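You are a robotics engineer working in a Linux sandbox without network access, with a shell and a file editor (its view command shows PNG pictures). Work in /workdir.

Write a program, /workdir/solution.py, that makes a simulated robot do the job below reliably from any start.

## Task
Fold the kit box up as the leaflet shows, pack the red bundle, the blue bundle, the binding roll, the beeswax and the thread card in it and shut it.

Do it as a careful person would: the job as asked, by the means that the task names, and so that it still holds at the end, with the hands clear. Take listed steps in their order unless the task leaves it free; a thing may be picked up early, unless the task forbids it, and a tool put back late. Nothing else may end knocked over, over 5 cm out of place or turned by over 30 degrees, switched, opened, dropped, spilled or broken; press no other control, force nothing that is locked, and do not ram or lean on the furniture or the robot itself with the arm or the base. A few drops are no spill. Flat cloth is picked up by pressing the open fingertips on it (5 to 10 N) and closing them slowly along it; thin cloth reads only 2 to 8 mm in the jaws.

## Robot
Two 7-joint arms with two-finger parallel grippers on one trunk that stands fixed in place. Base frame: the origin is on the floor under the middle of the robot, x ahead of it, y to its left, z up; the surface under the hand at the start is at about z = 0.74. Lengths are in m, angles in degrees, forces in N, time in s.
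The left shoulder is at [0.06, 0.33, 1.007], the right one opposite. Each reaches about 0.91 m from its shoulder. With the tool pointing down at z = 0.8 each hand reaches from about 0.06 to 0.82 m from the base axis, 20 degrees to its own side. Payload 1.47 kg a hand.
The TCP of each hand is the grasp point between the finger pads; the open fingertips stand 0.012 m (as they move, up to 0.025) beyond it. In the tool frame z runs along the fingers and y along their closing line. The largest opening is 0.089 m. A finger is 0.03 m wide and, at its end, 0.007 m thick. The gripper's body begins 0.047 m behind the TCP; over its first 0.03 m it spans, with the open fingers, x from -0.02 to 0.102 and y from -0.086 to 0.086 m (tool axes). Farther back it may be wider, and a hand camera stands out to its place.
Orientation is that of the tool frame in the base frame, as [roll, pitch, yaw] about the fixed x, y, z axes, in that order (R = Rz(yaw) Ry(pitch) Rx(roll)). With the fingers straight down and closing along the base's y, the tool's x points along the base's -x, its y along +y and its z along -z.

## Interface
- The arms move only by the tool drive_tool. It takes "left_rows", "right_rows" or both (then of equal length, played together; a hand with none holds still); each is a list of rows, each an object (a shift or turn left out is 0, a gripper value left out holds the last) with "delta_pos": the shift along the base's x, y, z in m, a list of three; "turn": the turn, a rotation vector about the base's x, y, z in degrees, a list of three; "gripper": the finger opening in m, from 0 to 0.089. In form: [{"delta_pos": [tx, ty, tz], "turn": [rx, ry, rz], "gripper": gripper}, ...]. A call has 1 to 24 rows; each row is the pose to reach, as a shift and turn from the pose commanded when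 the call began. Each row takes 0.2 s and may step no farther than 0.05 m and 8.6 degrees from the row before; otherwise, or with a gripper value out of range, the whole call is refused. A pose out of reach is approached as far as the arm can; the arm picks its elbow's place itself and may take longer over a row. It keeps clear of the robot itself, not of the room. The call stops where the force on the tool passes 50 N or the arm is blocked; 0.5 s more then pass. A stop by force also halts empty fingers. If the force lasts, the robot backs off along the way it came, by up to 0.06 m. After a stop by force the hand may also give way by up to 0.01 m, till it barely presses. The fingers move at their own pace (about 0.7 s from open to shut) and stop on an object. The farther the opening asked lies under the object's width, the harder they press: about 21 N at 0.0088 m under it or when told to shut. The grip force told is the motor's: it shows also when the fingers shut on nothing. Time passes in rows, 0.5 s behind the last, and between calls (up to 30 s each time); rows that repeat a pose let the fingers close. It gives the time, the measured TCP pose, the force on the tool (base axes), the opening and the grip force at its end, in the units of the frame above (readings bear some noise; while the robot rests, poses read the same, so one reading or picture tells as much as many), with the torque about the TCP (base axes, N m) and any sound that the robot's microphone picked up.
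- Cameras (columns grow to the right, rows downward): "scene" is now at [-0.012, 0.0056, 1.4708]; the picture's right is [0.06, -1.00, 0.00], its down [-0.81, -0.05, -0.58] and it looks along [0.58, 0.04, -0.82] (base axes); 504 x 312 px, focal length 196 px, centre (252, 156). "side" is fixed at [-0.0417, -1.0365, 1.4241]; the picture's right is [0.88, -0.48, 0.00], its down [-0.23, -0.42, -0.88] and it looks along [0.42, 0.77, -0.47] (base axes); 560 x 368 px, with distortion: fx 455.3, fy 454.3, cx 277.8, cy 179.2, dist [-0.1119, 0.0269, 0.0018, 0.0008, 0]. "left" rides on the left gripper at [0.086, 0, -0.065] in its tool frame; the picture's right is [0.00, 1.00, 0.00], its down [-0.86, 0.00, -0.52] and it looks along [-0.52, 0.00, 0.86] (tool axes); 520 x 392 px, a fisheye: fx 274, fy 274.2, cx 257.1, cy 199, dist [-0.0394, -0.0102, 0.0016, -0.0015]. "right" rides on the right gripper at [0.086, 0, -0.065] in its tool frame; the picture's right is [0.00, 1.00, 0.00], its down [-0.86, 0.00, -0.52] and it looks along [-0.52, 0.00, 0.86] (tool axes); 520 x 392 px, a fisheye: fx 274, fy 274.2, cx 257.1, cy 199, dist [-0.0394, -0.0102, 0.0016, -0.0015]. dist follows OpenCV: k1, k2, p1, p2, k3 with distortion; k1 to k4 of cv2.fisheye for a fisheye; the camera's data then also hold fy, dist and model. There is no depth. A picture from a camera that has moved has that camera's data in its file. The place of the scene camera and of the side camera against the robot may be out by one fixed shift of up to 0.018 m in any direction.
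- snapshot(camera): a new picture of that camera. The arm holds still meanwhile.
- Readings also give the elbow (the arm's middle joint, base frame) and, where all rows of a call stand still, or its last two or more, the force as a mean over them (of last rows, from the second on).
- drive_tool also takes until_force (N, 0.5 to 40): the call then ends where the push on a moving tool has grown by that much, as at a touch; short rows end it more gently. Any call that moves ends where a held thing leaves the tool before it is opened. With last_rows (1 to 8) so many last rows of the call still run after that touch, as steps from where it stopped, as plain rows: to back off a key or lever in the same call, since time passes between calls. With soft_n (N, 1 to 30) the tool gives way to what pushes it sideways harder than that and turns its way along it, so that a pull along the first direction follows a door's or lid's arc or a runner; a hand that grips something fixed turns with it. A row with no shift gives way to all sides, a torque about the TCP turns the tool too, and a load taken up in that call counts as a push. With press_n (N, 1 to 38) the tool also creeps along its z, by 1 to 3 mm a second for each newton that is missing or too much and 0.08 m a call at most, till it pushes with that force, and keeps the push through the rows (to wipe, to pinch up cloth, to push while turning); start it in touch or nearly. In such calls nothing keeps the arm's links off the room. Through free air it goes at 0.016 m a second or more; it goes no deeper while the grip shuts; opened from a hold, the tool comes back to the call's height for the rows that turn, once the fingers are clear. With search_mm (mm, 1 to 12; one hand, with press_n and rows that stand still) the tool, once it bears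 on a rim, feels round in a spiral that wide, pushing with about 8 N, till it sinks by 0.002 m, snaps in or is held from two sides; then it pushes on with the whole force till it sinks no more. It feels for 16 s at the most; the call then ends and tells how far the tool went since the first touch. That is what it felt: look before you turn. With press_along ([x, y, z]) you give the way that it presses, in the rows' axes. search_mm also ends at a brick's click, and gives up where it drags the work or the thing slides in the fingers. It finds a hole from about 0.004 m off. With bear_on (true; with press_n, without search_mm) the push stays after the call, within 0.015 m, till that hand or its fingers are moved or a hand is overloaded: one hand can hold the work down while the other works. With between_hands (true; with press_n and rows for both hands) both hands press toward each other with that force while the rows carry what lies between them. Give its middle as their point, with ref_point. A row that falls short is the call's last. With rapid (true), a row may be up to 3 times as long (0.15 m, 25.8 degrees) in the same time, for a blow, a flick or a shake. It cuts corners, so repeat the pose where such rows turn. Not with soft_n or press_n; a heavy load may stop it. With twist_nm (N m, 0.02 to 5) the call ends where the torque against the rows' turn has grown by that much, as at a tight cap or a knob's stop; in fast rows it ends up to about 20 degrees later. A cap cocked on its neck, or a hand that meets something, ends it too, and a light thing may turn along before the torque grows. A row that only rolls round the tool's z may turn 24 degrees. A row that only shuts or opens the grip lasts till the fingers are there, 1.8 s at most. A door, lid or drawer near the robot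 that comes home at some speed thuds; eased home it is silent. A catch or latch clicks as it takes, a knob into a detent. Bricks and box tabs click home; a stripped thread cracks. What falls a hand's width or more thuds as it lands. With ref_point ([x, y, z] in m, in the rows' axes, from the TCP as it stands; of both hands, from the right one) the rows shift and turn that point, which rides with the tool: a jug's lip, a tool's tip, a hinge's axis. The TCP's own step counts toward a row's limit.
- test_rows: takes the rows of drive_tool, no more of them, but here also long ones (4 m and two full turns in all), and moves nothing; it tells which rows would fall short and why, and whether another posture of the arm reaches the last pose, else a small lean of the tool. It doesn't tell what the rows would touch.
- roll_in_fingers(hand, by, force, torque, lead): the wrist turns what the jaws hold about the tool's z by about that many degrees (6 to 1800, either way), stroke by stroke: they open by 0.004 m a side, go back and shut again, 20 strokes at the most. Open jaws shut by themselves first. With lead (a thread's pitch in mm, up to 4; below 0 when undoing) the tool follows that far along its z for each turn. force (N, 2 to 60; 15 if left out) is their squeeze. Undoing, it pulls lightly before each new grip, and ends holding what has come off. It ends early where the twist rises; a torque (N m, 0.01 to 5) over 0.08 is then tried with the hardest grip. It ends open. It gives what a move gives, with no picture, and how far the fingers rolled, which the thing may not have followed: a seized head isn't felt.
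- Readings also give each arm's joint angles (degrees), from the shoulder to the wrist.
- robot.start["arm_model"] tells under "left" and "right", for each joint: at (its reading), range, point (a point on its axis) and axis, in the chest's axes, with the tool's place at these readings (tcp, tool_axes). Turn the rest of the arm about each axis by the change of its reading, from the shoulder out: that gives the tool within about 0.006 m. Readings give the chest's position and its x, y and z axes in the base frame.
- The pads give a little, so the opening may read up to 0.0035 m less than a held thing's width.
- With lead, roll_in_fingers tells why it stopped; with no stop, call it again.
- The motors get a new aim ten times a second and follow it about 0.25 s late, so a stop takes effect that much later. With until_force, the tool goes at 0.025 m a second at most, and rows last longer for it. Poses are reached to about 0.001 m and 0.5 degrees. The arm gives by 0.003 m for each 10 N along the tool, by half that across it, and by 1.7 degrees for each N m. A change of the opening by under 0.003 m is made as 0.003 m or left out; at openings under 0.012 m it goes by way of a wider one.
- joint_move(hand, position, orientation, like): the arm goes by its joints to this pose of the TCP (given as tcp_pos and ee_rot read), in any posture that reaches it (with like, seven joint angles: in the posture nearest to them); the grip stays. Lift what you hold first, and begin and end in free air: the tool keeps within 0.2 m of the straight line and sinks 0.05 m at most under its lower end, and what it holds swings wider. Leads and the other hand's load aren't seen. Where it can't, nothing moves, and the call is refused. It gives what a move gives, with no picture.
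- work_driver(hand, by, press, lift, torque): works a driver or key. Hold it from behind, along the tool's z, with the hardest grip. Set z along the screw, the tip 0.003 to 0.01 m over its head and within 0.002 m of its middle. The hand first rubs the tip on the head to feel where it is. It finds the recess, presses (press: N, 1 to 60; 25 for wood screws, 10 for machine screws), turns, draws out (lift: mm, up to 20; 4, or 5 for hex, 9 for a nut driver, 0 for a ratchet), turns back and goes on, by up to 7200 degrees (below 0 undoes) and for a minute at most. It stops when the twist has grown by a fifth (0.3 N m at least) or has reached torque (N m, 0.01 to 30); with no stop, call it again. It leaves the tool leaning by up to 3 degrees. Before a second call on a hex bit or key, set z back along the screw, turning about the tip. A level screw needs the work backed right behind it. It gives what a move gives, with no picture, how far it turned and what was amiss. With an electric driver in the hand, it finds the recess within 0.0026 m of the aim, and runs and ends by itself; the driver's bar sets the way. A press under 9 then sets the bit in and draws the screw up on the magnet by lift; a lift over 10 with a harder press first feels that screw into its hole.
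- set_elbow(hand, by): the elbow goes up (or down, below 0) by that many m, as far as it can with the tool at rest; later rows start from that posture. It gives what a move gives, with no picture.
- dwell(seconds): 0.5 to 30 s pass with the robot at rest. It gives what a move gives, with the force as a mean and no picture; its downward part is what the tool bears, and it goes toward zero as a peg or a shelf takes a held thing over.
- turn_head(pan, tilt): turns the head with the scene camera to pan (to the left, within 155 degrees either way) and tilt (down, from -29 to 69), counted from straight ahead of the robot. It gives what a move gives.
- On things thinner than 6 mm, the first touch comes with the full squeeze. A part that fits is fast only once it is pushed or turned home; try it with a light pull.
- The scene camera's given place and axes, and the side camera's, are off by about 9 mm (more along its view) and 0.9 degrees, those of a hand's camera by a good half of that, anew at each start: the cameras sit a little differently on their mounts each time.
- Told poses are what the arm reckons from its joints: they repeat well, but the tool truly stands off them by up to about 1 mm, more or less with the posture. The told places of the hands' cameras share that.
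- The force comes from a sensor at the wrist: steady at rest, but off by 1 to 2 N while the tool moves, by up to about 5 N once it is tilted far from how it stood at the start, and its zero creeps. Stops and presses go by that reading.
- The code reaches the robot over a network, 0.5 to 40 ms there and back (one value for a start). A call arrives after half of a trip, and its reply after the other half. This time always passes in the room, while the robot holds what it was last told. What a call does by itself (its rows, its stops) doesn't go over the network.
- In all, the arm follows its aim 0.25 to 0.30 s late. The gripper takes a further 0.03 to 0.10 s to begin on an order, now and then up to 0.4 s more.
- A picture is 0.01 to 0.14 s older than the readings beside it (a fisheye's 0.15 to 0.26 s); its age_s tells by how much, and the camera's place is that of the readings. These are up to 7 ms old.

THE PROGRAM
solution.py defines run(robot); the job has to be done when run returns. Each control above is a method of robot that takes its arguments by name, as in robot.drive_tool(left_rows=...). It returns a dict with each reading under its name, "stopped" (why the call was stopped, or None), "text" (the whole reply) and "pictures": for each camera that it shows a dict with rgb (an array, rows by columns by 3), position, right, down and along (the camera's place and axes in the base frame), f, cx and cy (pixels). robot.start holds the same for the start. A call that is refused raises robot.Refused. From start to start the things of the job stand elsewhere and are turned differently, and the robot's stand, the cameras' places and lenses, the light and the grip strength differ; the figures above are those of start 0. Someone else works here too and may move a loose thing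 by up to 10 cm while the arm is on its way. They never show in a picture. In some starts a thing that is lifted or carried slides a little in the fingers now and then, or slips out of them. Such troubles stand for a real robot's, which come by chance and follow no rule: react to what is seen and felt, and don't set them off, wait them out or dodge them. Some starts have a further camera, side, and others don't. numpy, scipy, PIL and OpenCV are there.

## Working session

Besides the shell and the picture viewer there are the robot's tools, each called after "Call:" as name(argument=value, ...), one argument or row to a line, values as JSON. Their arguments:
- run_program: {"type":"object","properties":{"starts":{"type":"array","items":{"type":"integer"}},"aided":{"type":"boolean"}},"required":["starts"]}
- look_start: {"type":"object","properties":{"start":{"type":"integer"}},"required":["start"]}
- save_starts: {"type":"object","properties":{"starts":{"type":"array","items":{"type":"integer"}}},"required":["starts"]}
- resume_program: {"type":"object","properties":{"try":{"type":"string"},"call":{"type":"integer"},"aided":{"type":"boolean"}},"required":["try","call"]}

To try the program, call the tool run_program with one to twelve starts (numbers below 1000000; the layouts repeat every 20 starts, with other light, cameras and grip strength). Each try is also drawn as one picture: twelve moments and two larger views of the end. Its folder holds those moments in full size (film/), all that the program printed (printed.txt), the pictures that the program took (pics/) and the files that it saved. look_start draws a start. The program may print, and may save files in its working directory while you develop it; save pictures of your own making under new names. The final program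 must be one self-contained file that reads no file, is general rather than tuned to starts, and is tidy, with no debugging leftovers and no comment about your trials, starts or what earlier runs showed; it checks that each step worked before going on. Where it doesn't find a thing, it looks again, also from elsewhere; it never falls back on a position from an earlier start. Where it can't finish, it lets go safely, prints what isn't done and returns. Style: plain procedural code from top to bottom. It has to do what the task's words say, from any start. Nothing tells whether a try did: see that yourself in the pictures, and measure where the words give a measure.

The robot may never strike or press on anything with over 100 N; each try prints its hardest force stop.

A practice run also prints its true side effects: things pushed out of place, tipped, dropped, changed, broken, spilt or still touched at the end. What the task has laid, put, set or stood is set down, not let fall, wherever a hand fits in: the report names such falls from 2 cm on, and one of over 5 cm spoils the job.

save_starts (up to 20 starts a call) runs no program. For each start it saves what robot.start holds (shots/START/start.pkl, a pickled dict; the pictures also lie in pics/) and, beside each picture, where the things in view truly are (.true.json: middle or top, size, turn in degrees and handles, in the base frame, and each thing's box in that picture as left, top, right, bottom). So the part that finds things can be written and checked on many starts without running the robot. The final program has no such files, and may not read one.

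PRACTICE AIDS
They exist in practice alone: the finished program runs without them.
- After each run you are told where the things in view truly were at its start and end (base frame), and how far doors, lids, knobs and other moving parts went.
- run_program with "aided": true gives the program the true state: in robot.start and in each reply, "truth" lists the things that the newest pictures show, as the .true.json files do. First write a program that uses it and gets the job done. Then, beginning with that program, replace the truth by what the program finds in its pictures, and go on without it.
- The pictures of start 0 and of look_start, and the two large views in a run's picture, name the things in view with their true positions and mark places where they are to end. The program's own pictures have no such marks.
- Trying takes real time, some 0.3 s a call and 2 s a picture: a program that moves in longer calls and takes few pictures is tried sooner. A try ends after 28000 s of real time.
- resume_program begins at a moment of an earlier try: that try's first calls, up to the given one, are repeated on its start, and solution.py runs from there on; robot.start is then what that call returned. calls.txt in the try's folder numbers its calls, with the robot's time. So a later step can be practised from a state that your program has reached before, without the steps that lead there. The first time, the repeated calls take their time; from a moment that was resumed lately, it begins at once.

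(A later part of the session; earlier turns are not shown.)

Call:
run_program(
  starts=[4010,4011,4012,4013,4014,4015,4016,4017,4018,4019],
)

```text
start 4010: the program ran to its end; ended at 1134 s after 726 calls; force stops 0; side effects: none; picture: runs/094_start4010/film.png
truly, at the start (base frame, m): kit box middle [0.456, 0.128, 0.741], turned -178.0 degrees; red bundle middle [0.43, 0.529, 0.749], turned 47.0 degrees; kit box inside top [0.456, 0.126, 0.743], turned -178.0 degrees; blue bundle middle [0.575, 0.409, 0.749], turned -71.0 degrees; binding roll middle [0.372, -0.24, 0.75], turned 61.0 degrees; beeswax middle [0.458, -0.32, 0.749], turned 51.0 degrees; thread card middle [0.651, -0.169, 0.748], turned -69.0 degrees; kit box lid middle [0.464, -0.108, 0.741], turned to 0.0 degrees (shut 90.0, open 0.0); kit box lid flap middle [0.468, -0.219, 0.741], turned to 0.0 degrees (shut 90.0, open 0.0); kit box right lid wing middle [0.359, -0.115, 0.741], turned to 0.0 degrees (shut 90.0, open 0.0); kit box front wall middle [0.451, 0.249, 0.741], turned to -0.0 degrees (shut 90.0, open 0.0); kit box right front ear middle [0.336, 0.246, 0.741], turned to -0.0 degrees (shut 90.0, open 0.0); kit box wall top middle [0.451, 0.276, 0.741], turned to -0.0 degrees (shut 90.0, open 0.0); kit box inner wall middle [0.45, 0.303, 0.741], turned to 0.0 degrees (shut 90.0, open 0.0); kit box left lid wing middle [0.57, -0.108, 0.741], turned to 0.0 degrees (shut 90.0, open 0.0); kit box right side middle [0.34, 0.124, 0.741], turned to 0.0 degrees (shut 90.0, open 0.0)
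truly, at the end (base frame, m): kit box middle [0.495, 0.078, 0.741], turned -177.0 degrees; red bundle middle [0.542, 0.037, 0.752], turned -87.0 degrees; kit box inside top [0.495, 0.077, 0.743], turned -177.0 degrees; blue bundle middle [0.463, 0.07, 0.752], turned 4.0 degrees; binding roll middle [0.459, 0.01, 0.753], turned 133.0 degrees; beeswax middle [0.452, 0.125, 0.752], turned 153.0 degrees; thread card middle [0.537, 0.121, 0.751], turned 4.0 degrees; kit box lid middle [0.496, 0.071, 0.79], turned to 92.5 degrees (shut 90.0, open 0.0); kit box wall top middle [0.49, 0.172, 0.79], turned to 86.9 degrees (shut 90.0, open 0.0); kit box left lid wing middle [0.583, 0.079, 0.771], turned to 87.7 degrees (shut 90.0, open 0.0); kit box left side middle [0.587, 0.083, 0.766], turned to 89.2 degrees (shut 90.0, open 0.0); kit box lid flap middle [0.491, 0.164, 0.77], turned to 87.0 degrees (shut 90.0, open 0.0); kit box left front ear middle [0.553, 0.175, 0.766], turned to 89.6 degrees (shut 90.0, open 0.0); kit box left back ear middle [0.565, -0.011, 0.766], turned to 89.4 degrees (shut 90.0, open 0.0); kit box inner wall middle [0.49, 0.168, 0.766], turned to 92.3 degrees (shut 90.0, open 0.0); kit box front wall middle [0.49, 0.175, 0.766], turned to 89.4 degrees (shut 90.0, open 0.0)
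truly, parts that move: kit box lid turns from 90 (shut) to 0 (open) degrees: 0 at the start, -3.1 to 92.5 on the way, 92.5 at the end; kit box lid flap turns from 90 (shut) to 0 (open) degrees: 0 at the start, 0 to 114.3 on the way, 87 at the end; kit box right lid wing turns from 90 (shut) to 0 (open) degrees: 0 at the start, 0 to 149.9 on the way, 88.5 at the end; kit box front wall turns from 90 (shut) to 0 (open) degrees: -0 at the start, -0 to 91.1 on the way, 89.4 at the end; kit box right front ear turns from 90 (shut) to 0 (open) degrees: -0 at the start, -14.8 to 156.1 on the way, 89.6 at the end; kit box wall top turns from 90 (shut) to 0 (open) degrees: -0 at the start, -0.1 to 88.3 on the way, 86.9 at the end; kit box inner wall turns from 90 (shut) to 0 (open) degrees: 0 at the start, 0 to 124 on the way, 92.3 at the end; kit box left lid wing turns from 90 (shut) to 0 (open) degrees: 0 at the start, 0 to 147 on the way, 87.7 at the end
packing the blue bundle: the fingers did not get hold of the blue bundle
packing the thread card: the thread card slipped out of the fingers
The box is folded, packed and shut.

start 4011: the program ran to its end; ended at 1074 s after 663 calls; force stops 0; side effects: none; picture: runs/094_start4011/film.png
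truly, at the start (base frame, m): kit box middle [0.431, 0.145, 0.741], turned -169.0 degrees; red bundle middle [0.456, 0.516, 0.749], turned 104.0 degrees; kit box inside top [0.431, 0.144, 0.743], turned -169.0 degrees; blue bundle middle [0.575, 0.35, 0.749], turned -24.0 degrees; binding roll middle [0.317, -0.363, 0.75], turned -162.0 degrees; beeswax middle [0.518, -0.34, 0.749], turned -38.0 degrees; thread card middle [0.301, -0.201, 0.748], turned -11.0 degrees; kit box left front ear middle [0.521, 0.287, 0.741], turned to -0.0 degrees (shut 90.0, open 0.0); kit box front wall middle [0.408, 0.264, 0.741], turned to -0.0 degrees (shut 90.0, open 0.0); kit box left side middle [0.544, 0.167, 0.741], turned to 0.0 degrees (shut 90.0, open 0.0); kit box wall top middle [0.403, 0.291, 0.741], turned to -0.0 degrees (shut 90.0, open 0.0); kit box lid flap middle [0.495, -0.196, 0.741], turned to 0.0 degrees (shut 90.0, open 0.0); kit box lid middle [0.474, -0.087, 0.741], turned to 0.0 degrees (shut 90.0, open 0.0); kit box right lid wing middle [0.371, -0.109, 0.741], turned to 0.0 degrees (shut 90.0, open 0.0); kit box inner wall middle [0.398, 0.318, 0.741], turned to 0.0 degrees (shut 90.0, open 0.0); kit box left lid wing middle [0.579, -0.07, 0.741], turned to 0.0 degrees (shut 90.0, open 0.0)
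truly, at the end (base frame, m): kit box middle [0.475, 0.081, 0.741], turned -177.0 degrees; red bundle middle [0.523, 0.043, 0.752], turned 92.0 degrees; kit box inside top [0.476, 0.079, 0.743], turned -177.0 degrees; blue bundle middle [0.445, 0.073, 0.752], turned 3.0 degrees; binding roll middle [0.439, 0.018, 0.753], turned -70.0 degrees; beeswax middle [0.434, 0.131, 0.752], turned 33.0 degrees; thread card middle [0.518, 0.125, 0.751], turned 3.0 degrees; kit box lid middle [0.476, 0.074, 0.79], turned to 92.3 degrees (shut 90.0, open 0.0); kit box left lid wing middle [0.563, 0.081, 0.771], turned to 87.7 degrees (shut 90.0, open 0.0); kit box wall top middle [0.471, 0.174, 0.79], turned to 87.0 degrees (shut 90.0, open 0.0); kit box left side middle [0.567, 0.085, 0.766], turned to 89.2 degrees (shut 90.0, open 0.0); kit box lid flap middle [0.471, 0.166, 0.771], turned to 87.3 degrees (shut 90.0, open 0.0); kit box left back ear middle [0.545, -0.009, 0.766], turned to 89.4 degrees (shut 90.0, open 0.0); kit box left front ear middle [0.533, 0.177, 0.766], turned to 89.6 degrees (shut 90.0, open 0.0); kit box inner wall middle [0.471, 0.17, 0.766], turned to 92.2 degrees (shut 90.0, open 0.0); kit box back wall middle [0.48, -0.017, 0.766], turned to 87.5 degrees (shut 90.0, open 0.0)
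truly, parts that move: kit box left front ear turns from 90 (shut) to 0 (open) degrees: -0 at the start, -10.5 to 152.3 on the way, 89.6 at the end; kit box front wall turns from 90 (shut) to 0 (open) degrees: -0 at the start, -0 to 90.9 on the way, 89.4 at the end; kit box left side turns from 90 (shut) to 0 (open) degrees: 0 at the start, 0 to 139.6 on the way, 89.2 at the end; kit box wall top turns from 90 (shut) to 0 (open) degrees: -0 at the start, -0.1 to 88.4 on the way, 87 at the end; kit box lid flap turns from 90 (shut) to 0 (open) degrees: 0 at the start, 0 to 126.8 on the way, 87.3 at the end; kit box lid turns from 90 (shut) to 0 (open) degrees: 0 at the start, -3.2 to 92.3 on the way, 92.3 at the end; kit box right lid wing turns from 90 (shut) to 0 (open) degrees: 0 at the start, 0 to 151.4 on the way, 89.2 at the end; kit box inner wall turns from 90 (shut) to 0 (open) degrees: 0 at the start, 0 to 124.7 on the way, 92.2 at the end
The box is folded, packed and shut.

start 4012: the program ran to its end; ended at 1096 s after 682 calls; force stops 0; side effects: none; picture: runs/094_start4012/film.png
truly, at the start (base frame, m): kit box middle [0.525, 0.019, 0.741], turned 20.0 degrees; red bundle middle [0.428, 0.453, 0.749], turned -141.0 degrees; kit box inside top [0.524, 0.02, 0.743], turned 20.0 degrees; blue bundle middle [0.678, 0.504, 0.749], turned -109.0 degrees; binding roll middle [0.712, -0.183, 0.75], turned 115.0 degrees; beeswax middle [0.573, -0.255, 0.749], turned 169.0 degrees; thread card middle [0.37, -0.237, 0.748], turned 124.0 degrees; kit box lid middle [0.444, 0.241, 0.741], turned to 0.0 degrees (shut 90.0, open 0.0); kit box right lid wing middle [0.543, 0.28, 0.741], turned to 0.0 degrees (shut 90.0, open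 0.0); kit box lid flap middle [0.407, 0.345, 0.741], turned to 0.0 degrees (shut 90.0, open 0.0); kit box left lid wing middle [0.344, 0.208, 0.741], turned to 0.0 degrees (shut 90.0, open 0.0); kit box back wall middle [0.484, 0.132, 0.741], turned to -0.0 degrees (shut 90.0, open 0.0); kit box left front ear middle [0.458, -0.136, 0.741], turned to -0.0 degrees (shut 90.0, open 0.0); kit box right back ear middle [0.592, 0.171, 0.741], turned to 0.0 degrees (shut 90.0, open 0.0); kit box left back ear middle [0.375, 0.092, 0.741], turned to 0.0 degrees (shut 90.0, open 0.0); kit box left side middle [0.416, -0.021, 0.741], turned to 0.0 degrees (shut 90.0, open 0.0)
truly, at the end (base frame, m): kit box middle [0.492, -0.08, 0.741], turned -3.0 degrees; red bundle middle [0.538, -0.042, 0.752], turned 87.0 degrees; kit box inside top [0.492, -0.078, 0.743], turned -3.0 degrees; blue bundle middle [0.461, -0.069, 0.752], turned 177.0 degrees; binding roll middle [0.455, -0.011, 0.753], turned -174.0 degrees; beeswax middle [0.449, -0.122, 0.752], turned -93.0 degrees; thread card middle [0.532, -0.126, 0.751], turned 177.0 degrees; kit box lid middle [0.492, -0.073, 0.79], turned to 92.6 degrees (shut 90.0, open 0.0); kit box wall top middle [0.487, -0.173, 0.79], turned to 86.3 degrees (shut 90.0, open 0.0); kit box right lid wing middle [0.58, -0.08, 0.771], turned to 87.7 degrees (shut 90.0, open 0.0); kit box right side middle [0.584, -0.084, 0.766], turned to 89.2 degrees (shut 90.0, open 0.0); kit box lid flap middle [0.488, -0.165, 0.77], turned to 87.0 degrees (shut 90.0, open 0.0); kit box right front ear middle [0.55, -0.176, 0.766], turned to 89.6 degrees (shut 90.0, open 0.0); kit box right back ear middle [0.561, 0.01, 0.766], turned to 89.4 degrees (shut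 90.0, open 0.0); kit box inner wall middle [0.487, -0.169, 0.766], turned to 92.8 degrees (shut 90.0, open 0.0); kit box front wall middle [0.487, -0.176, 0.766], turned to 89.4 degrees (shut 90.0, open 0.0)
truly, parts that move: kit box lid turns from 90 (shut) to 0 (open) degrees: 0 at the start, -3.2 to 92.6 on the way, 92.6 at the end; kit box right lid wing turns from 90 (shut) to 0 (open) degrees: 0 at the start, 0 to 148.1 on the way, 87.7 at the end; kit box lid flap turns from 90 (shut) to 0 (open) degrees: 0 at the start, 0 to 118.8 on the way, 87 at the end; kit box left lid wing turns from 90 (shut) to 0 (open) degrees: 0 at the start, 0 to 151.6 on the way, 89.1 at the end; kit box back wall turns from 90 (shut) to 0 (open) degrees: -0 at the start, -0.9 to 90.5 on the way, 87.4 at the end; kit box left front ear turns from 90 (shut) to 0 (open) degrees: -0 at the start, -15.8 to 153.1 on the way, 89.6 at the end; kit box right back ear turns from 90 (shut) to 0 (open) degrees: 0 at the start, -12.9 to 152.6 on the way, 89.4 at the end; kit box left back ear turns from 90 (shut) to 0 (open) degrees: 0 at the start, -15.7 to 154 on the way, 89.4 at the end
packing the blue bundle: the fingers did not get hold of the blue bundle
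The box is folded, packed and shut.

start 4013: the program ran to its end; ended at 1206 s after 748 calls; force stops 0; side effects: none; picture: runs/094_start4013/film.png
truly, at the start (base frame, m): kit box middle [0.609, 0.256, 0.741], turned -166.0 degrees; red bundle middle [0.676, 0.597, 0.749], turned -114.0 degrees; kit box inside top [0.609, 0.254, 0.743], turned -166.0 degrees; blue bundle middle [0.53, 0.572, 0.749], turned 109.0 degrees; binding roll middle [0.431, 0.064, 0.75], turned -60.0 degrees; beeswax middle [0.529, -0.28, 0.749], turned -159.0 degrees; thread card middle [0.691, -0.244, 0.748], turned 96.0 degrees; kit box right lid wing middle [0.566, -0.002, 0.741], turned to 0.0 degrees (shut 90.0, open 0.0); kit box right back ear middle [0.527, 0.111, 0.741], turned to 0.0 degrees (shut 90.0, open 0.0); kit box right front ear middle [0.467, 0.346, 0.741], turned to -0.0 degrees (shut 90.0, open 0.0); kit box lid middle [0.667, 0.027, 0.741], turned to 0.0 degrees (shut 90.0, open 0.0); kit box lid flap middle [0.695, -0.081, 0.741], turned to 0.0 degrees (shut 90.0, open 0.0); kit box right side middle [0.497, 0.227, 0.741], turned to 0.0 degrees (shut 90.0, open 0.0); kit box back wall middle [0.639, 0.139, 0.741], turned to -0.0 degrees (shut 90.0, open 0.0); kit box front wall middle [0.579, 0.373, 0.741], turned to -0.0 degrees (shut 90.0, open 0.0); kit box wall top middle [0.572, 0.399, 0.741], turned to -0.0 degrees (shut 90.0, open 0.0)
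truly, at the end (base frame, m): kit box middle [0.542, 0.079, 0.741], turned -178.0 degrees; red bundle middle [0.588, 0.036, 0.752], turned 93.0 degrees; kit box inside top [0.542, 0.077, 0.743], turned -178.0 degrees; blue bundle middle [0.509, 0.071, 0.752], turned -178.0 degrees; binding roll middle [0.505, 0.011, 0.753], turned -111.0 degrees; beeswax middle [0.501, 0.129, 0.752], turned -88.0 degrees; thread card middle [0.584, 0.122, 0.751], turned -178.0 degrees; kit box lid middle [0.542, 0.072, 0.79], turned to 92.2 degrees (shut 90.0, open 0.0); kit box left lid wing middle [0.629, 0.078, 0.772], turned to 87.6 degrees (shut 90.0, open 0.0); kit box wall top middle [0.539, 0.172, 0.79], turned to 87.1 degrees (shut 90.0, open 0.0); kit box left side middle [0.633, 0.082, 0.766], turned to 89.1 degrees (shut 90.0, open 0.0); kit box lid flap middle [0.539, 0.164, 0.772], turned to 87.4 degrees (shut 90.0, open 0.0); kit box left back ear middle [0.61, -0.013, 0.766], turned to 89.4 degrees (shut 90.0, open 0.0); kit box left front ear middle [0.601, 0.174, 0.766], turned to 89.6 degrees (shut 90.0, open 0.0); kit box inner wall middle [0.539, 0.168, 0.766], turned to 92.0 degrees (shut 90.0, open 0.0); kit box back wall middle [0.545, -0.019, 0.766], turned to 87.3 degrees (shut 90.0, open 0.0)
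truly, parts that move: kit box right lid wing turns from 90 (shut) to 0 (open) degrees: 0 at the start, 0 to 148.8 on the way, 88 at the end; kit box right back ear turns from 90 (shut) to 0 (open) degrees: 0 at the start, -20.5 to 152.9 on the way, 89.4 at the end; kit box right front ear turns from 90 (shut) to 0 (open) degrees: -0 at the start, -20.5 to 153.4 on the way, 89.6 at the end; kit box lid turns from 90 (shut) to 0 (open) degrees: 0 at the start, -2.8 to 92.2 on the way, 92.2 at the end; kit box lid flap turns from 90 (shut) to 0 (open) degrees: 0 at the start, 0 to 120 on the way, 87.4 at the end; kit box right side turns from 90 (shut) to 0 (open) degrees: 0 at the start, 0 to 143.5 on the way, 89.1 at the end; kit box back wall turns from 90 (shut) to 0 (open) degrees: -0 at the start, -0.1 to 90.5 on the way, 87.3 at the end; kit box front wall turns from 90 (shut) to 0 (open) degrees: -0 at the start, -0 to 90.9 on the way, 89.4 at the end
packing the red bundle: the red bundle slipped out of the fingers
The box is folded, packed and shut.

start 4014: the program ran to its end; ended at 1216 s after 749 calls; force stops 0; side effects: none; picture: runs/094_start4014/film.png
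truly, at the start (base frame, m): kit box middle [0.542, -0.059, 0.741], turned 167.0 degrees; red bundle middle [0.523, 0.254, 0.749], turned -155.0 degrees; kit box inside top [0.542, -0.061, 0.743], turned 167.0 degrees; blue bundle middle [0.716, 0.241, 0.749], turned 159.0 degrees; binding roll middle [0.537, -0.489, 0.75], turned 179.0 degrees; beeswax middle [0.689, -0.311, 0.749], turned 17.0 degrees; thread card middle [0.771, -0.338, 0.748], turned -76.0 degrees; kit box right front ear middle [0.456, 0.086, 0.741], turned to -0.0 degrees (shut 90.0, open 0.0); kit box front wall middle [0.569, 0.059, 0.741], turned to -0.0 degrees (shut 90.0, open 0.0); kit box right side middle [0.429, -0.033, 0.741], turned to 0.0 degrees (shut 90.0, open 0.0); kit box wall top middle [0.575, 0.086, 0.741], turned to -0.0 degrees (shut 90.0, open 0.0); kit box left lid wing middle [0.592, -0.316, 0.741], turned to 0.0 degrees (shut 90.0, open 0.0); kit box inner wall middle [0.581, 0.112, 0.741], turned to 0.0 degrees (shut 90.0, open 0.0); kit box lid middle [0.49, -0.289, 0.741], turned to 0.0 degrees (shut 90.0, open 0.0); kit box left back ear middle [0.628, -0.202, 0.741], turned to 0.0 degrees (shut 90.0, open 0.0); kit box back wall middle [0.515, -0.177, 0.741], turned to -0.0 degrees (shut 90.0, open 0.0)
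truly, at the end (base frame, m): kit box middle [0.494, 0.082, 0.741], turned -175.0 degrees; red bundle middle [0.541, 0.044, 0.752], turned 95.0 degrees; kit box inside top [0.494, 0.08, 0.743], turned -175.0 degrees; blue bundle middle [0.468, 0.072, 0.752], turned -175.0 degrees; binding roll middle [0.457, 0.015, 0.753], turned -71.0 degrees; beeswax middle [0.447, 0.127, 0.752], turned 156.0 degrees; thread card middle [0.53, 0.126, 0.751], turned 6.0 degrees; kit box lid middle [0.495, 0.074, 0.79], turned to 92.5 degrees (shut 90.0, open 0.0); kit box wall top middle [0.486, 0.175, 0.79], turned to 86.9 degrees (shut 90.0, open 0.0); kit box left lid wing middle [0.582, 0.085, 0.771], turned to 87.7 degrees (shut 90.0, open 0.0); kit box left side middle [0.586, 0.089, 0.766], turned to 89.2 degrees (shut 90.0, open 0.0); kit box lid flap middle [0.487, 0.166, 0.77], turned to 87.1 degrees (shut 90.0, open 0.0); kit box left back ear middle [0.567, -0.006, 0.766], turned to 89.4 degrees (shut 90.0, open 0.0); kit box left front ear middle [0.549, 0.18, 0.766], turned to 89.6 degrees (shut 90.0, open 0.0); kit box inner wall middle [0.487, 0.171, 0.766], turned to 92.2 degrees (shut 90.0, open 0.0); kit box back wall middle [0.503, -0.016, 0.766], turned to 87.3 degrees (shut 90.0, open 0.0)
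truly, parts that move: kit box right front ear turns from 90 (shut) to 0 (open) degrees: -0 at the start, -14.3 to 153.9 on the way, 89.6 at the end; kit box front wall turns from 90 (shut) to 0 (open) degrees: -0 at the start, -0 to 90.8 on the way, 89.4 at the end; kit box right side turns from 90 (shut) to 0 (open) degrees: 0 at the start, 0 to 141.4 on the way, 89.2 at the end; kit box wall top turns from 90 (shut) to 0 (open) degrees: -0 at the start, -0.1 to 88.4 on the way, 86.9 at the end; kit box left lid wing turns from 90 (shut) to 0 (open) degrees: 0 at the start, 0 to 147.2 on the way, 87.7 at the end; kit box inner wall turns from 90 (shut) to 0 (open) degrees: 0 at the start, 0 to 125 on the way, 92.2 at the end; kit box lid turns from 90 (shut) to 0 (open) degrees: 0 at the start, -3.1 to 92.5 on the way, 92.5 at the end; kit box left back ear turns from 90 (shut) to 0 (open) degrees: 0 at the start, -14.1 to 152.2 on the way, 89.4 at the end
The box is folded, packed and shut.

start 4015: the program ran to its end; ended at 997 s after 621 calls; force stops 0; side effects: none; picture: runs/094_start4015/film.png
truly, at the start (base frame, m): kit box middle [0.486, 0.068, 0.741], turned -148.0 degrees; red bundle middle [0.452, 0.376, 0.749], turned -144.0 degrees; kit box inside top [0.487, 0.067, 0.743], turned -148.0 degrees; blue bundle middle [0.73, 0.441, 0.749], turned 164.0 degrees; binding roll middle [0.387, -0.212, 0.75], turned 142.0 degrees; beeswax middle [0.736, -0.386, 0.749], turned 102.0 degrees; thread card middle [0.595, -0.391, 0.748], turned -89.0 degrees; kit box right front ear middle [0.324, 0.112, 0.741], turned to -0.0 degrees (shut 90.0, open 0.0); kit box front wall middle [0.423, 0.171, 0.741], turned to -0.0 degrees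 (shut 90.0, open 0.0); kit box wall top middle [0.408, 0.194, 0.741], turned to -0.0 degrees (shut 90.0, open 0.0); kit box inner wall middle [0.394, 0.217, 0.741], turned to 0.0 degrees (shut 90.0, open 0.0); kit box right side middle [0.388, 0.008, 0.741], turned to 0.0 degrees (shut 90.0, open 0.0); kit box left front ear middle [0.52, 0.233, 0.741], turned to -0.0 degrees (shut 90.0, open 0.0); kit box left side middle [0.585, 0.129, 0.741], turned to 0.0 degrees (shut 90.0, open 0.0); kit box right back ear middle [0.451, -0.095, 0.741], turned to 0.0 degrees (shut 90.0, open 0.0); kit box back wall middle [0.549, -0.035, 0.741], turned to -0.0 degrees (shut 90.0, open 0.0)
truly, at the end (base frame, m): kit box middle [0.487, 0.075, 0.741], turned -176.0 degrees; red bundle middle [0.534, 0.033, 0.752], turned 94.0 degrees; kit box inside top [0.487, 0.073, 0.743], turned -176.0 degrees; blue bundle middle [0.457, 0.066, 0.752], turned -175.0 degrees; binding roll middle [0.45, 0.009, 0.753], turned -144.0 degrees; beeswax middle [0.442, 0.124, 0.752], turned -145.0 degrees; thread card middle [0.526, 0.12, 0.751], turned 4.0 degrees; kit box lid middle [0.488, 0.068, 0.789], turned to 93.1 degrees (shut 90.0, open 0.0); kit box wall top middle [0.48, 0.168, 0.79], turned to 87.6 degrees (shut 90.0, open 0.0); kit box left lid wing middle [0.575, 0.077, 0.77], turned to 87.7 degrees (shut 90.0, open 0.0); kit box left side middle [0.579, 0.082, 0.766], turned to 89.3 degrees (shut 90.0, open 0.0); kit box lid flap middle [0.481, 0.16, 0.768], turned to 86.5 degrees (shut 90.0, open 0.0); kit box left front ear middle [0.543, 0.173, 0.766], turned to 89.6 degrees (shut 90.0, open 0.0); kit box left back ear middle [0.558, -0.014, 0.766], turned to 89.5 degrees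 (shut 90.0, open 0.0); kit box inner wall middle [0.481, 0.164, 0.766], turned to 91.6 degrees (shut 90.0, open 0.0); kit box front wall middle [0.48, 0.172, 0.766], turned to 89.4 degrees (shut 90.0, open 0.0)
truly, parts that move: kit box right front ear turns from 90 (shut) to 0 (open) degrees: -0 at the start, -19.3 to 154.7 on the way, 89.6 at the end; kit box front wall turns from 90 (shut) to 0 (open) degrees: -0 at the start, -0 to 91.7 on the way, 89.4 at the end; kit box wall top turns from 90 (shut) to 0 (open) degrees: -0 at the start, -0.1 to 89 on the way, 87.6 at the end; kit box inner wall turns from 90 (shut) to 0 (open) degrees: 0 at the start, 0 to 124.4 on the way, 91.6 at the end; kit box right side turns from 90 (shut) to 0 (open) degrees: 0 at the start, 0 to 143 on the way, 89.3 at the end; kit box left front ear turns from 90 (shut) to 0 (open) degrees: -0 at the start, -12 to 153.3 on the way, 89.6 at the end; kit box left side turns from 90 (shut) to 0 (open) degrees: 0 at the start, 0 to 140.2 on the way, 89.3 at the end; kit box right back ear turns from 90 (shut) to 0 (open) degrees: 0 at the start, -19.2 to 154.4 on the way, 89.5 at the end
The box is folded, packed and shut.

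start 4016: the program ran to its end; ended at 1121 s after 704 calls; force stops 1, the hardest at 50 N; side effects: none; picture: runs/094_start4016/film.png
truly, at the start (base frame, m): kit box middle [0.35, 0.05, 0.741], turned -174.0 degrees; red bundle middle [0.464, 0.353, 0.749], turned 133.0 degrees; kit box inside top [0.35, 0.048, 0.743], turned -174.0 degrees; blue bundle middle [0.674, 0.315, 0.749], turned -120.0 degrees; binding roll middle [0.287, -0.365, 0.75], turned -51.0 degrees; beeswax middle [0.527, -0.44, 0.749], turned -117.0 degrees; thread card middle [0.403, -0.452, 0.748], turned 108.0 degrees; kit box left side middle [0.465, 0.061, 0.741], turned to 0.0 degrees (shut 90.0, open 0.0); kit box left front ear middle [0.453, 0.183, 0.741], turned to -0.0 degrees (shut 90.0, open 0.0); kit box front wall middle [0.338, 0.17, 0.741], turned to -0.0 degrees (shut 90.0, open 0.0); kit box wall top middle [0.336, 0.197, 0.741], turned to -0.0 degrees (shut 90.0, open 0.0); kit box lid flap middle [0.384, -0.296, 0.741], turned to 0.0 degrees (shut 90.0, open 0.0); kit box inner wall middle [0.333, 0.224, 0.741], turned to 0.0 degrees (shut 90.0, open 0.0); kit box left back ear middle [0.477, -0.059, 0.741], turned to 0.0 degrees (shut 90.0, open 0.0); kit box left lid wing middle [0.479, -0.178, 0.741], turned to 0.0 degrees (shut 90.0, open 0.0); kit box lid middle [0.373, -0.185, 0.741], turned to 0.0 degrees (shut 90.0, open 0.0)
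truly, at the end (base frame, m): kit box middle [0.398, 0.083, 0.741], turned -178.0 degrees; red bundle middle [0.443, 0.044, 0.752], turned 92.0 degrees; kit box inside top [0.398, 0.082, 0.743], turned -178.0 degrees; blue bundle middle [0.366, 0.075, 0.752], turned -178.0 degrees; binding roll middle [0.358, 0.019, 0.753], turned 40.0 degrees; beeswax middle [0.354, 0.134, 0.752], turned -29.0 degrees; thread card middle [0.437, 0.128, 0.751], turned -178.0 degrees; kit box lid middle [0.398, 0.076, 0.789], turned to 92.6 degrees (shut 90.0, open 0.0); kit box wall top middle [0.395, 0.177, 0.79], turned to 87.4 degrees (shut 90.0, open 0.0); kit box left lid wing middle [0.486, 0.082, 0.771], turned to 87.7 degrees (shut 90.0, open 0.0); kit box left side middle [0.49, 0.086, 0.766], turned to 89.2 degrees (shut 90.0, open 0.0); kit box lid flap middle [0.396, 0.168, 0.77], turned to 87.0 degrees (shut 90.0, open 0.0); kit box left back ear middle [0.465, -0.008, 0.766], turned to 89.4 degrees (shut 90.0, open 0.0); kit box left front ear middle [0.458, 0.178, 0.766], turned to 89.6 degrees (shut 90.0, open 0.0); kit box inner wall middle [0.395, 0.173, 0.766], turned to 91.7 degrees (shut 90.0, open 0.0); kit box back wall middle [0.4, -0.014, 0.766], turned to 87.4 degrees (shut 90.0, open 0.0)
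truly, parts that move: kit box left side turns from 90 (shut) to 0 (open) degrees: 0 at the start, 0 to 140.8 on the way, 89.2 at the end; kit box left front ear turns from 90 (shut) to 0 (open) degrees: -0 at the start, -13.1 to 152.6 on the way, 89.6 at the end; kit box front wall turns from 90 (shut) to 0 (open) degrees: -0 at the start, -0 to 90.6 on the way, 89.4 at the end; kit box wall top turns from 90 (shut) to 0 (open) degrees: -0 at the start, -0.1 to 88.7 on the way, 87.4 at the end; kit box lid flap turns from 90 (shut) to 0 (open) degrees: 0 at the start, 0 to 121.5 on the way, 87 at the end; kit box inner wall turns from 90 (shut) to 0 (open) degrees: 0 at the start, 0 to 123.2 on the way, 91.7 at the end; kit box left back ear turns from 90 (shut) to 0 (open) degrees: 0 at the start, -13 to 151.7 on the way, 89.4 at the end; kit box left lid wing turns from 90 (shut) to 0 (open) degrees: 0 at the start, 0 to 147.9 on the way, 87.7 at the end
the far side: the push on the far side was cut short (stopped in row 3 (right hand): the force on the tool passed its limit at 50 N (the readings are from after the stop))
The box is folded, packed and shut.

start 4017: the program ran to its end; ended at 1151 s after 726 calls; force stops 0; side effects: none; picture: runs/094_start4017/film.png
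truly, at the start (base frame, m): kit box middle [0.556, 0.305, 0.741], turned -176.0 degrees; red bundle middle [0.417, 0.625, 0.749], turned -149.0 degrees; kit box inside top [0.556, 0.303, 0.743], turned -176.0 degrees; blue bundle middle [0.737, 0.597, 0.749], turned -148.0 degrees; binding roll middle [0.575, -0.175, 0.75], turned 109.0 degrees; beeswax middle [0.479, -0.193, 0.749], turned 122.0 degrees; thread card middle [0.404, -0.067, 0.748], turned 36.0 degrees; kit box right lid wing middle [0.467, 0.059, 0.741], turned to 0.0 degrees (shut 90.0, open 0.0); kit box lid flap middle [0.58, -0.042, 0.741], turned to 0.0 degrees (shut 90.0, open 0.0); kit box lid middle [0.572, 0.069, 0.741], turned to 0.0 degrees (shut 90.0, open 0.0); kit box right front ear middle [0.432, 0.419, 0.741], turned to -0.0 degrees (shut 90.0, open 0.0); kit box right back ear middle [0.449, 0.177, 0.741], turned to 0.0 degrees (shut 90.0, open 0.0); kit box front wall middle [0.547, 0.425, 0.741], turned to -0.0 degrees (shut 90.0, open 0.0); kit box wall top middle [0.546, 0.453, 0.741], turned to -0.0 degrees (shut 90.0, open 0.0); kit box inner wall middle [0.544, 0.48, 0.741], turned to 0.0 degrees (shut 90.0, open 0.0); kit box right side middle [0.44, 0.297, 0.741], turned to 0.0 degrees (shut 90.0, open 0.0)
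truly, at the end (base frame, m): kit box middle [0.504, 0.079, 0.741], turned -178.0 degrees; red bundle middle [0.55, 0.036, 0.752], turned 92.0 degrees; kit box inside top [0.504, 0.078, 0.743], turned -178.0 degrees; blue bundle middle [0.473, 0.07, 0.752], turned -178.0 degrees; binding roll middle [0.466, 0.019, 0.753], turned -177.0 degrees; beeswax middle [0.463, 0.13, 0.752], turned -148.0 degrees; thread card middle [0.546, 0.125, 0.751], turned -178.0 degrees; kit box lid middle [0.505, 0.072, 0.79], turned to 92.0 degrees (shut 90.0, open 0.0); kit box wall top middle [0.501, 0.173, 0.79], turned to 87.0 degrees (shut 90.0, open 0.0); kit box left lid wing middle [0.592, 0.079, 0.771], turned to 87.6 degrees (shut 90.0, open 0.0); kit box left side middle [0.596, 0.083, 0.766], turned to 89.1 degrees (shut 90.0, open 0.0); kit box lid flap middle [0.501, 0.164, 0.771], turned to 87.5 degrees (shut 90.0, open 0.0); kit box left back ear middle [0.573, -0.012, 0.766], turned to 89.4 degrees (shut 90.0, open 0.0); kit box left front ear middle [0.563, 0.175, 0.766], turned to 89.6 degrees (shut 90.0, open 0.0); kit box inner wall middle [0.501, 0.169, 0.766], turned to 92.2 degrees (shut 90.0, open 0.0); kit box back wall middle [0.508, -0.018, 0.766], turned to 87.5 degrees (shut 90.0, open 0.0)
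truly, parts that move: kit box right lid wing turns from 90 (shut) to 0 (open) degrees: 0 at the start, 0 to 152.6 on the way, 89.8 at the end; kit box lid flap turns from 90 (shut) to 0 (open) degrees: 0 at the start, 0 to 121.4 on the way, 87.5 at the end; kit box lid turns from 90 (shut) to 0 (open) degrees: 0 at the start, -3.2 to 92 on the way, 92 at the end; kit box right front ear turns from 90 (shut) to 0 (open) degrees: -0 at the start, -18.8 to 155.8 on the way, 89.6 at the end; kit box right back ear turns from 90 (shut) to 0 (open) degrees: 0 at the start, -18.8 to 155.3 on the way, 89.4 at the end; kit box front wall turns from 90 (shut) to 0 (open) degrees: -0 at the start, -0 to 91 on the way, 89.4 at the end; kit box wall top turns from 90 (shut) to 0 (open) degrees: -0 at the start, -0.1 to 88.4 on the way, 87 at the end; kit box inner wall turns from 90 (shut) to 0 (open) degrees: 0 at the start, 0 to 124.8 on the way, 92.2 at the end
the near side: the finger slipped off the near side
The box is folded, packed and shut.

start 4018: the program ran to its end; ended at 1078 s after 651 calls; force stops 0; side effects: none; picture: runs/094_start4018/film.png
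truly, at the start (base frame, m): kit box middle [0.439, 0.126, 0.741], turned -170.0 degrees; red bundle middle [0.36, 0.615, 0.749], turned -134.0 degrees; kit box inside top [0.439, 0.124, 0.743], turned -170.0 degrees; blue bundle middle [0.477, 0.48, 0.749], turned -56.0 degrees; binding roll middle [0.417, -0.323, 0.75], turned 3.0 degrees; beeswax middle [0.685, -0.126, 0.749], turned -13.0 degrees; thread card middle [0.682, -0.223, 0.748], turned -155.0 degrees; kit box wall top middle [0.412, 0.271, 0.741], turned to -0.0 degrees (shut 90.0, open 0.0); kit box front wall middle [0.417, 0.244, 0.741], turned to -0.0 degrees (shut 90.0, open 0.0); kit box inner wall middle [0.408, 0.298, 0.741], turned to 0.0 degrees (shut 90.0, open 0.0); kit box right front ear middle [0.303, 0.225, 0.741], turned to -0.0 degrees (shut 90.0, open 0.0); upper swift foot middle [0.458, -0.882, 0.75], turned -87.0 degrees; kit box left front ear middle [0.531, 0.267, 0.741], turned to -0.0 degrees (shut 90.0, open 0.0); bearing disc middle [0.578, -0.882, 0.746], turned -90.0 degrees; kit box right side middle [0.325, 0.105, 0.741], turned to 0.0 degrees (shut 90.0, open 0.0); kit box left side middle [0.553, 0.146, 0.741], turned to 0.0 degrees (shut 90.0, open 0.0)
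truly, at the end (base frame, m): kit box middle [0.474, 0.076, 0.741], turned -177.0 degrees; red bundle middle [0.52, 0.035, 0.752], turned 92.0 degrees; kit box inside top [0.474, 0.074, 0.743], turned -177.0 degrees; blue bundle middle [0.445, 0.068, 0.752], turned 2.0 degrees; binding roll middle [0.437, 0.014, 0.753], turned 90.0 degrees; beeswax middle [0.432, 0.127, 0.752], turned -27.0 degrees; thread card middle [0.515, 0.121, 0.751], turned 3.0 degrees; kit box lid middle [0.474, 0.069, 0.79], turned to 92.1 degrees (shut 90.0, open 0.0); kit box left lid wing middle [0.562, 0.076, 0.771], turned to 87.6 degrees (shut 90.0, open 0.0); kit box wall top middle [0.469, 0.169, 0.79], turned to 87.1 degrees (shut 90.0, open 0.0); kit box left side middle [0.565, 0.08, 0.766], turned to 89.1 degrees (shut 90.0, open 0.0); kit box lid flap middle [0.47, 0.161, 0.771], turned to 87.4 degrees (shut 90.0, open 0.0); kit box left back ear middle [0.543, -0.015, 0.766], turned to 89.4 degrees (shut 90.0, open 0.0); kit box left front ear middle [0.532, 0.172, 0.766], turned to 89.6 degrees (shut 90.0, open 0.0); kit box inner wall middle [0.47, 0.165, 0.766], turned to 92.0 degrees (shut 90.0, open 0.0); kit box back wall middle [0.478, -0.022, 0.766], turned to 87.4 degrees (shut 90.0, open 0.0)
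truly, parts that move: kit box wall top turns from 90 (shut) to 0 (open) degrees: -0 at the start, -0.1 to 88.5 on the way, 87.1 at the end; kit box front wall turns from 90 (shut) to 0 (open) degrees: -0 at the start, -0 to 91.2 on the way, 89.4 at the end; kit box inner wall turns from 90 (shut) to 0 (open) degrees: 0 at the start, 0 to 124.4 on the way, 92 at the end; kit box right front ear turns from 90 (shut) to 0 (open) degrees: -0 at the start, -18.3 to 155.1 on the way, 89.6 at the end; kit box left front ear turns from 90 (shut) to 0 (open) degrees: -0 at the start, -15.9 to 152.4 on the way, 89.6 at the end; kit box right side turns from 90 (shut) to 0 (open) degrees: 0 at the start, 0 to 142.6 on the way, 89.1 at the end; kit box left side turns from 90 (shut) to 0 (open) degrees: 0 at the start, 0 to 141.8 on the way, 89.1 at the end; kit box lid flap turns from 90 (shut) to 0 (open) degrees: 0 at the start, 0 to 124.9 on the way, 87.4 at the end
The box is folded, packed and shut.

start 4019: the program ran to its end; ended at 1075 s after 687 calls; force stops 0; side effects: none; picture: runs/094_start4019/film.png
truly, at the start (base frame, m): kit box middle [0.585, 0.078, 0.741], turned 170.0 degrees; red bundle middle [0.511, 0.478, 0.749], turned -170.0 degrees; kit box inside top [0.584, 0.076, 0.743], turned 170.0 degrees; blue bundle middle [0.49, 0.378, 0.749], turned -106.0 degrees; binding roll middle [0.438, -0.379, 0.75], turned 27.0 degrees; beeswax middle [0.752, -0.296, 0.749], turned 17.0 degrees; thread card middle [0.741, -0.16, 0.748], turned -177.0 degrees; kit box lid flap middle [0.525, -0.264, 0.741], turned to 0.0 degrees (shut 90.0, open 0.0); kit box lid middle [0.544, -0.155, 0.741], turned to 0.0 degrees (shut 90.0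, open 0.0); kit box left lid wing middle [0.648, -0.176, 0.741], turned to 0.0 degrees (shut 90.0, open 0.0); kit box right lid wing middle [0.439, -0.14, 0.741], turned to 0.0 degrees (shut 90.0, open 0.0); kit box back wall middle [0.564, -0.041, 0.741], turned to -0.0 degrees (shut 90.0, open 0.0); kit box right front ear middle [0.492, 0.218, 0.741], turned to -0.0 degrees (shut 90.0, open 0.0); kit box left back ear middle [0.678, -0.06, 0.741], turned to 0.0 degrees (shut 90.0, open 0.0); kit box right back ear middle [0.45, -0.021, 0.741], turned to 0.0 degrees (shut 90.0, open 0.0); kit box inner wall middle [0.615, 0.25, 0.741], turned to 0.0 degrees (shut 90.0, open 0.0)
truly, at the end (base frame, m): kit box middle [0.554, 0.086, 0.741], turned -177.0 degrees; red bundle middle [0.599, 0.048, 0.752], turned 94.0 degrees; kit box inside top [0.554, 0.084, 0.743], turned -177.0 degrees; blue bundle middle [0.522, 0.078, 0.752], turned 4.0 degrees; binding roll middle [0.514, 0.018, 0.753], turned 120.0 degrees; beeswax middle [0.508, 0.135, 0.752], turned 94.0 degrees; thread card middle [0.591, 0.129, 0.751], turned -177.0 degrees; kit box lid middle [0.554, 0.079, 0.788], turned to 93.7 degrees (shut 90.0, open 0.0); kit box wall top middle [0.549, 0.179, 0.79], turned to 86.3 degrees (shut 90.0, open 0.0); kit box left lid wing middle [0.641, 0.085, 0.769], turned to 88.1 degrees (shut 90.0, open 0.0); kit box left side middle [0.645, 0.09, 0.766], turned to 89.4 degrees (shut 90.0, open 0.0); kit box left back ear middle [0.622, -0.005, 0.766], turned to 89.4 degrees (shut 90.0, open 0.0); kit box left front ear middle [0.612, 0.182, 0.766], turned to 89.6 degrees (shut 90.0, open 0.0); kit box lid flap middle [0.55, 0.171, 0.766], turned to 86.0 degrees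 (shut 90.0, open 0.0); kit box inner wall middle [0.55, 0.175, 0.766], turned to 92.9 degrees (shut 90.0, open 0.0); kit box back wall middle [0.558, -0.012, 0.766], turned to 87.4 degrees (shut 90.0, open 0.0)
truly, parts that move: kit box lid flap turns from 90 (shut) to 0 (open) degrees: 0 at the start, 0 to 106 on the way, 86 at the end; kit box lid turns from 90 (shut) to 0 (open) degrees: 0 at the start, -3.3 to 93.7 on the way, 93.7 at the end; kit box left lid wing turns from 90 (shut) to 0 (open) degrees: 0 at the start, 0 to 149.6 on the way, 88.1 at the end; kit box right lid wing turns from 90 (shut) to 0 (open) degrees: 0 at the start, 0 to 152.5 on the way, 89.4 at the end; kit box back wall turns from 90 (shut) to 0 (open) degrees: -0 at the start, -0.4 to 90.5 on the way, 87.4 at the end; kit box right front ear turns from 90 (shut) to 0 (open) degrees: -0 at the start, -24.5 to 152.6 on the way, 89.6 at the end; kit box left back ear turns from 90 (shut) to 0 (open) degrees: 0 at the start, -11.6 to 150.7 on the way, 89.4 at the end; kit box right back ear turns from 90 (shut) to 0 (open) degrees: 0 at the start, -24.5 to 156.3 on the way, 89.4 at the end
the near side: the finger slipped off the near side
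The box is folded, packed and shut.
```

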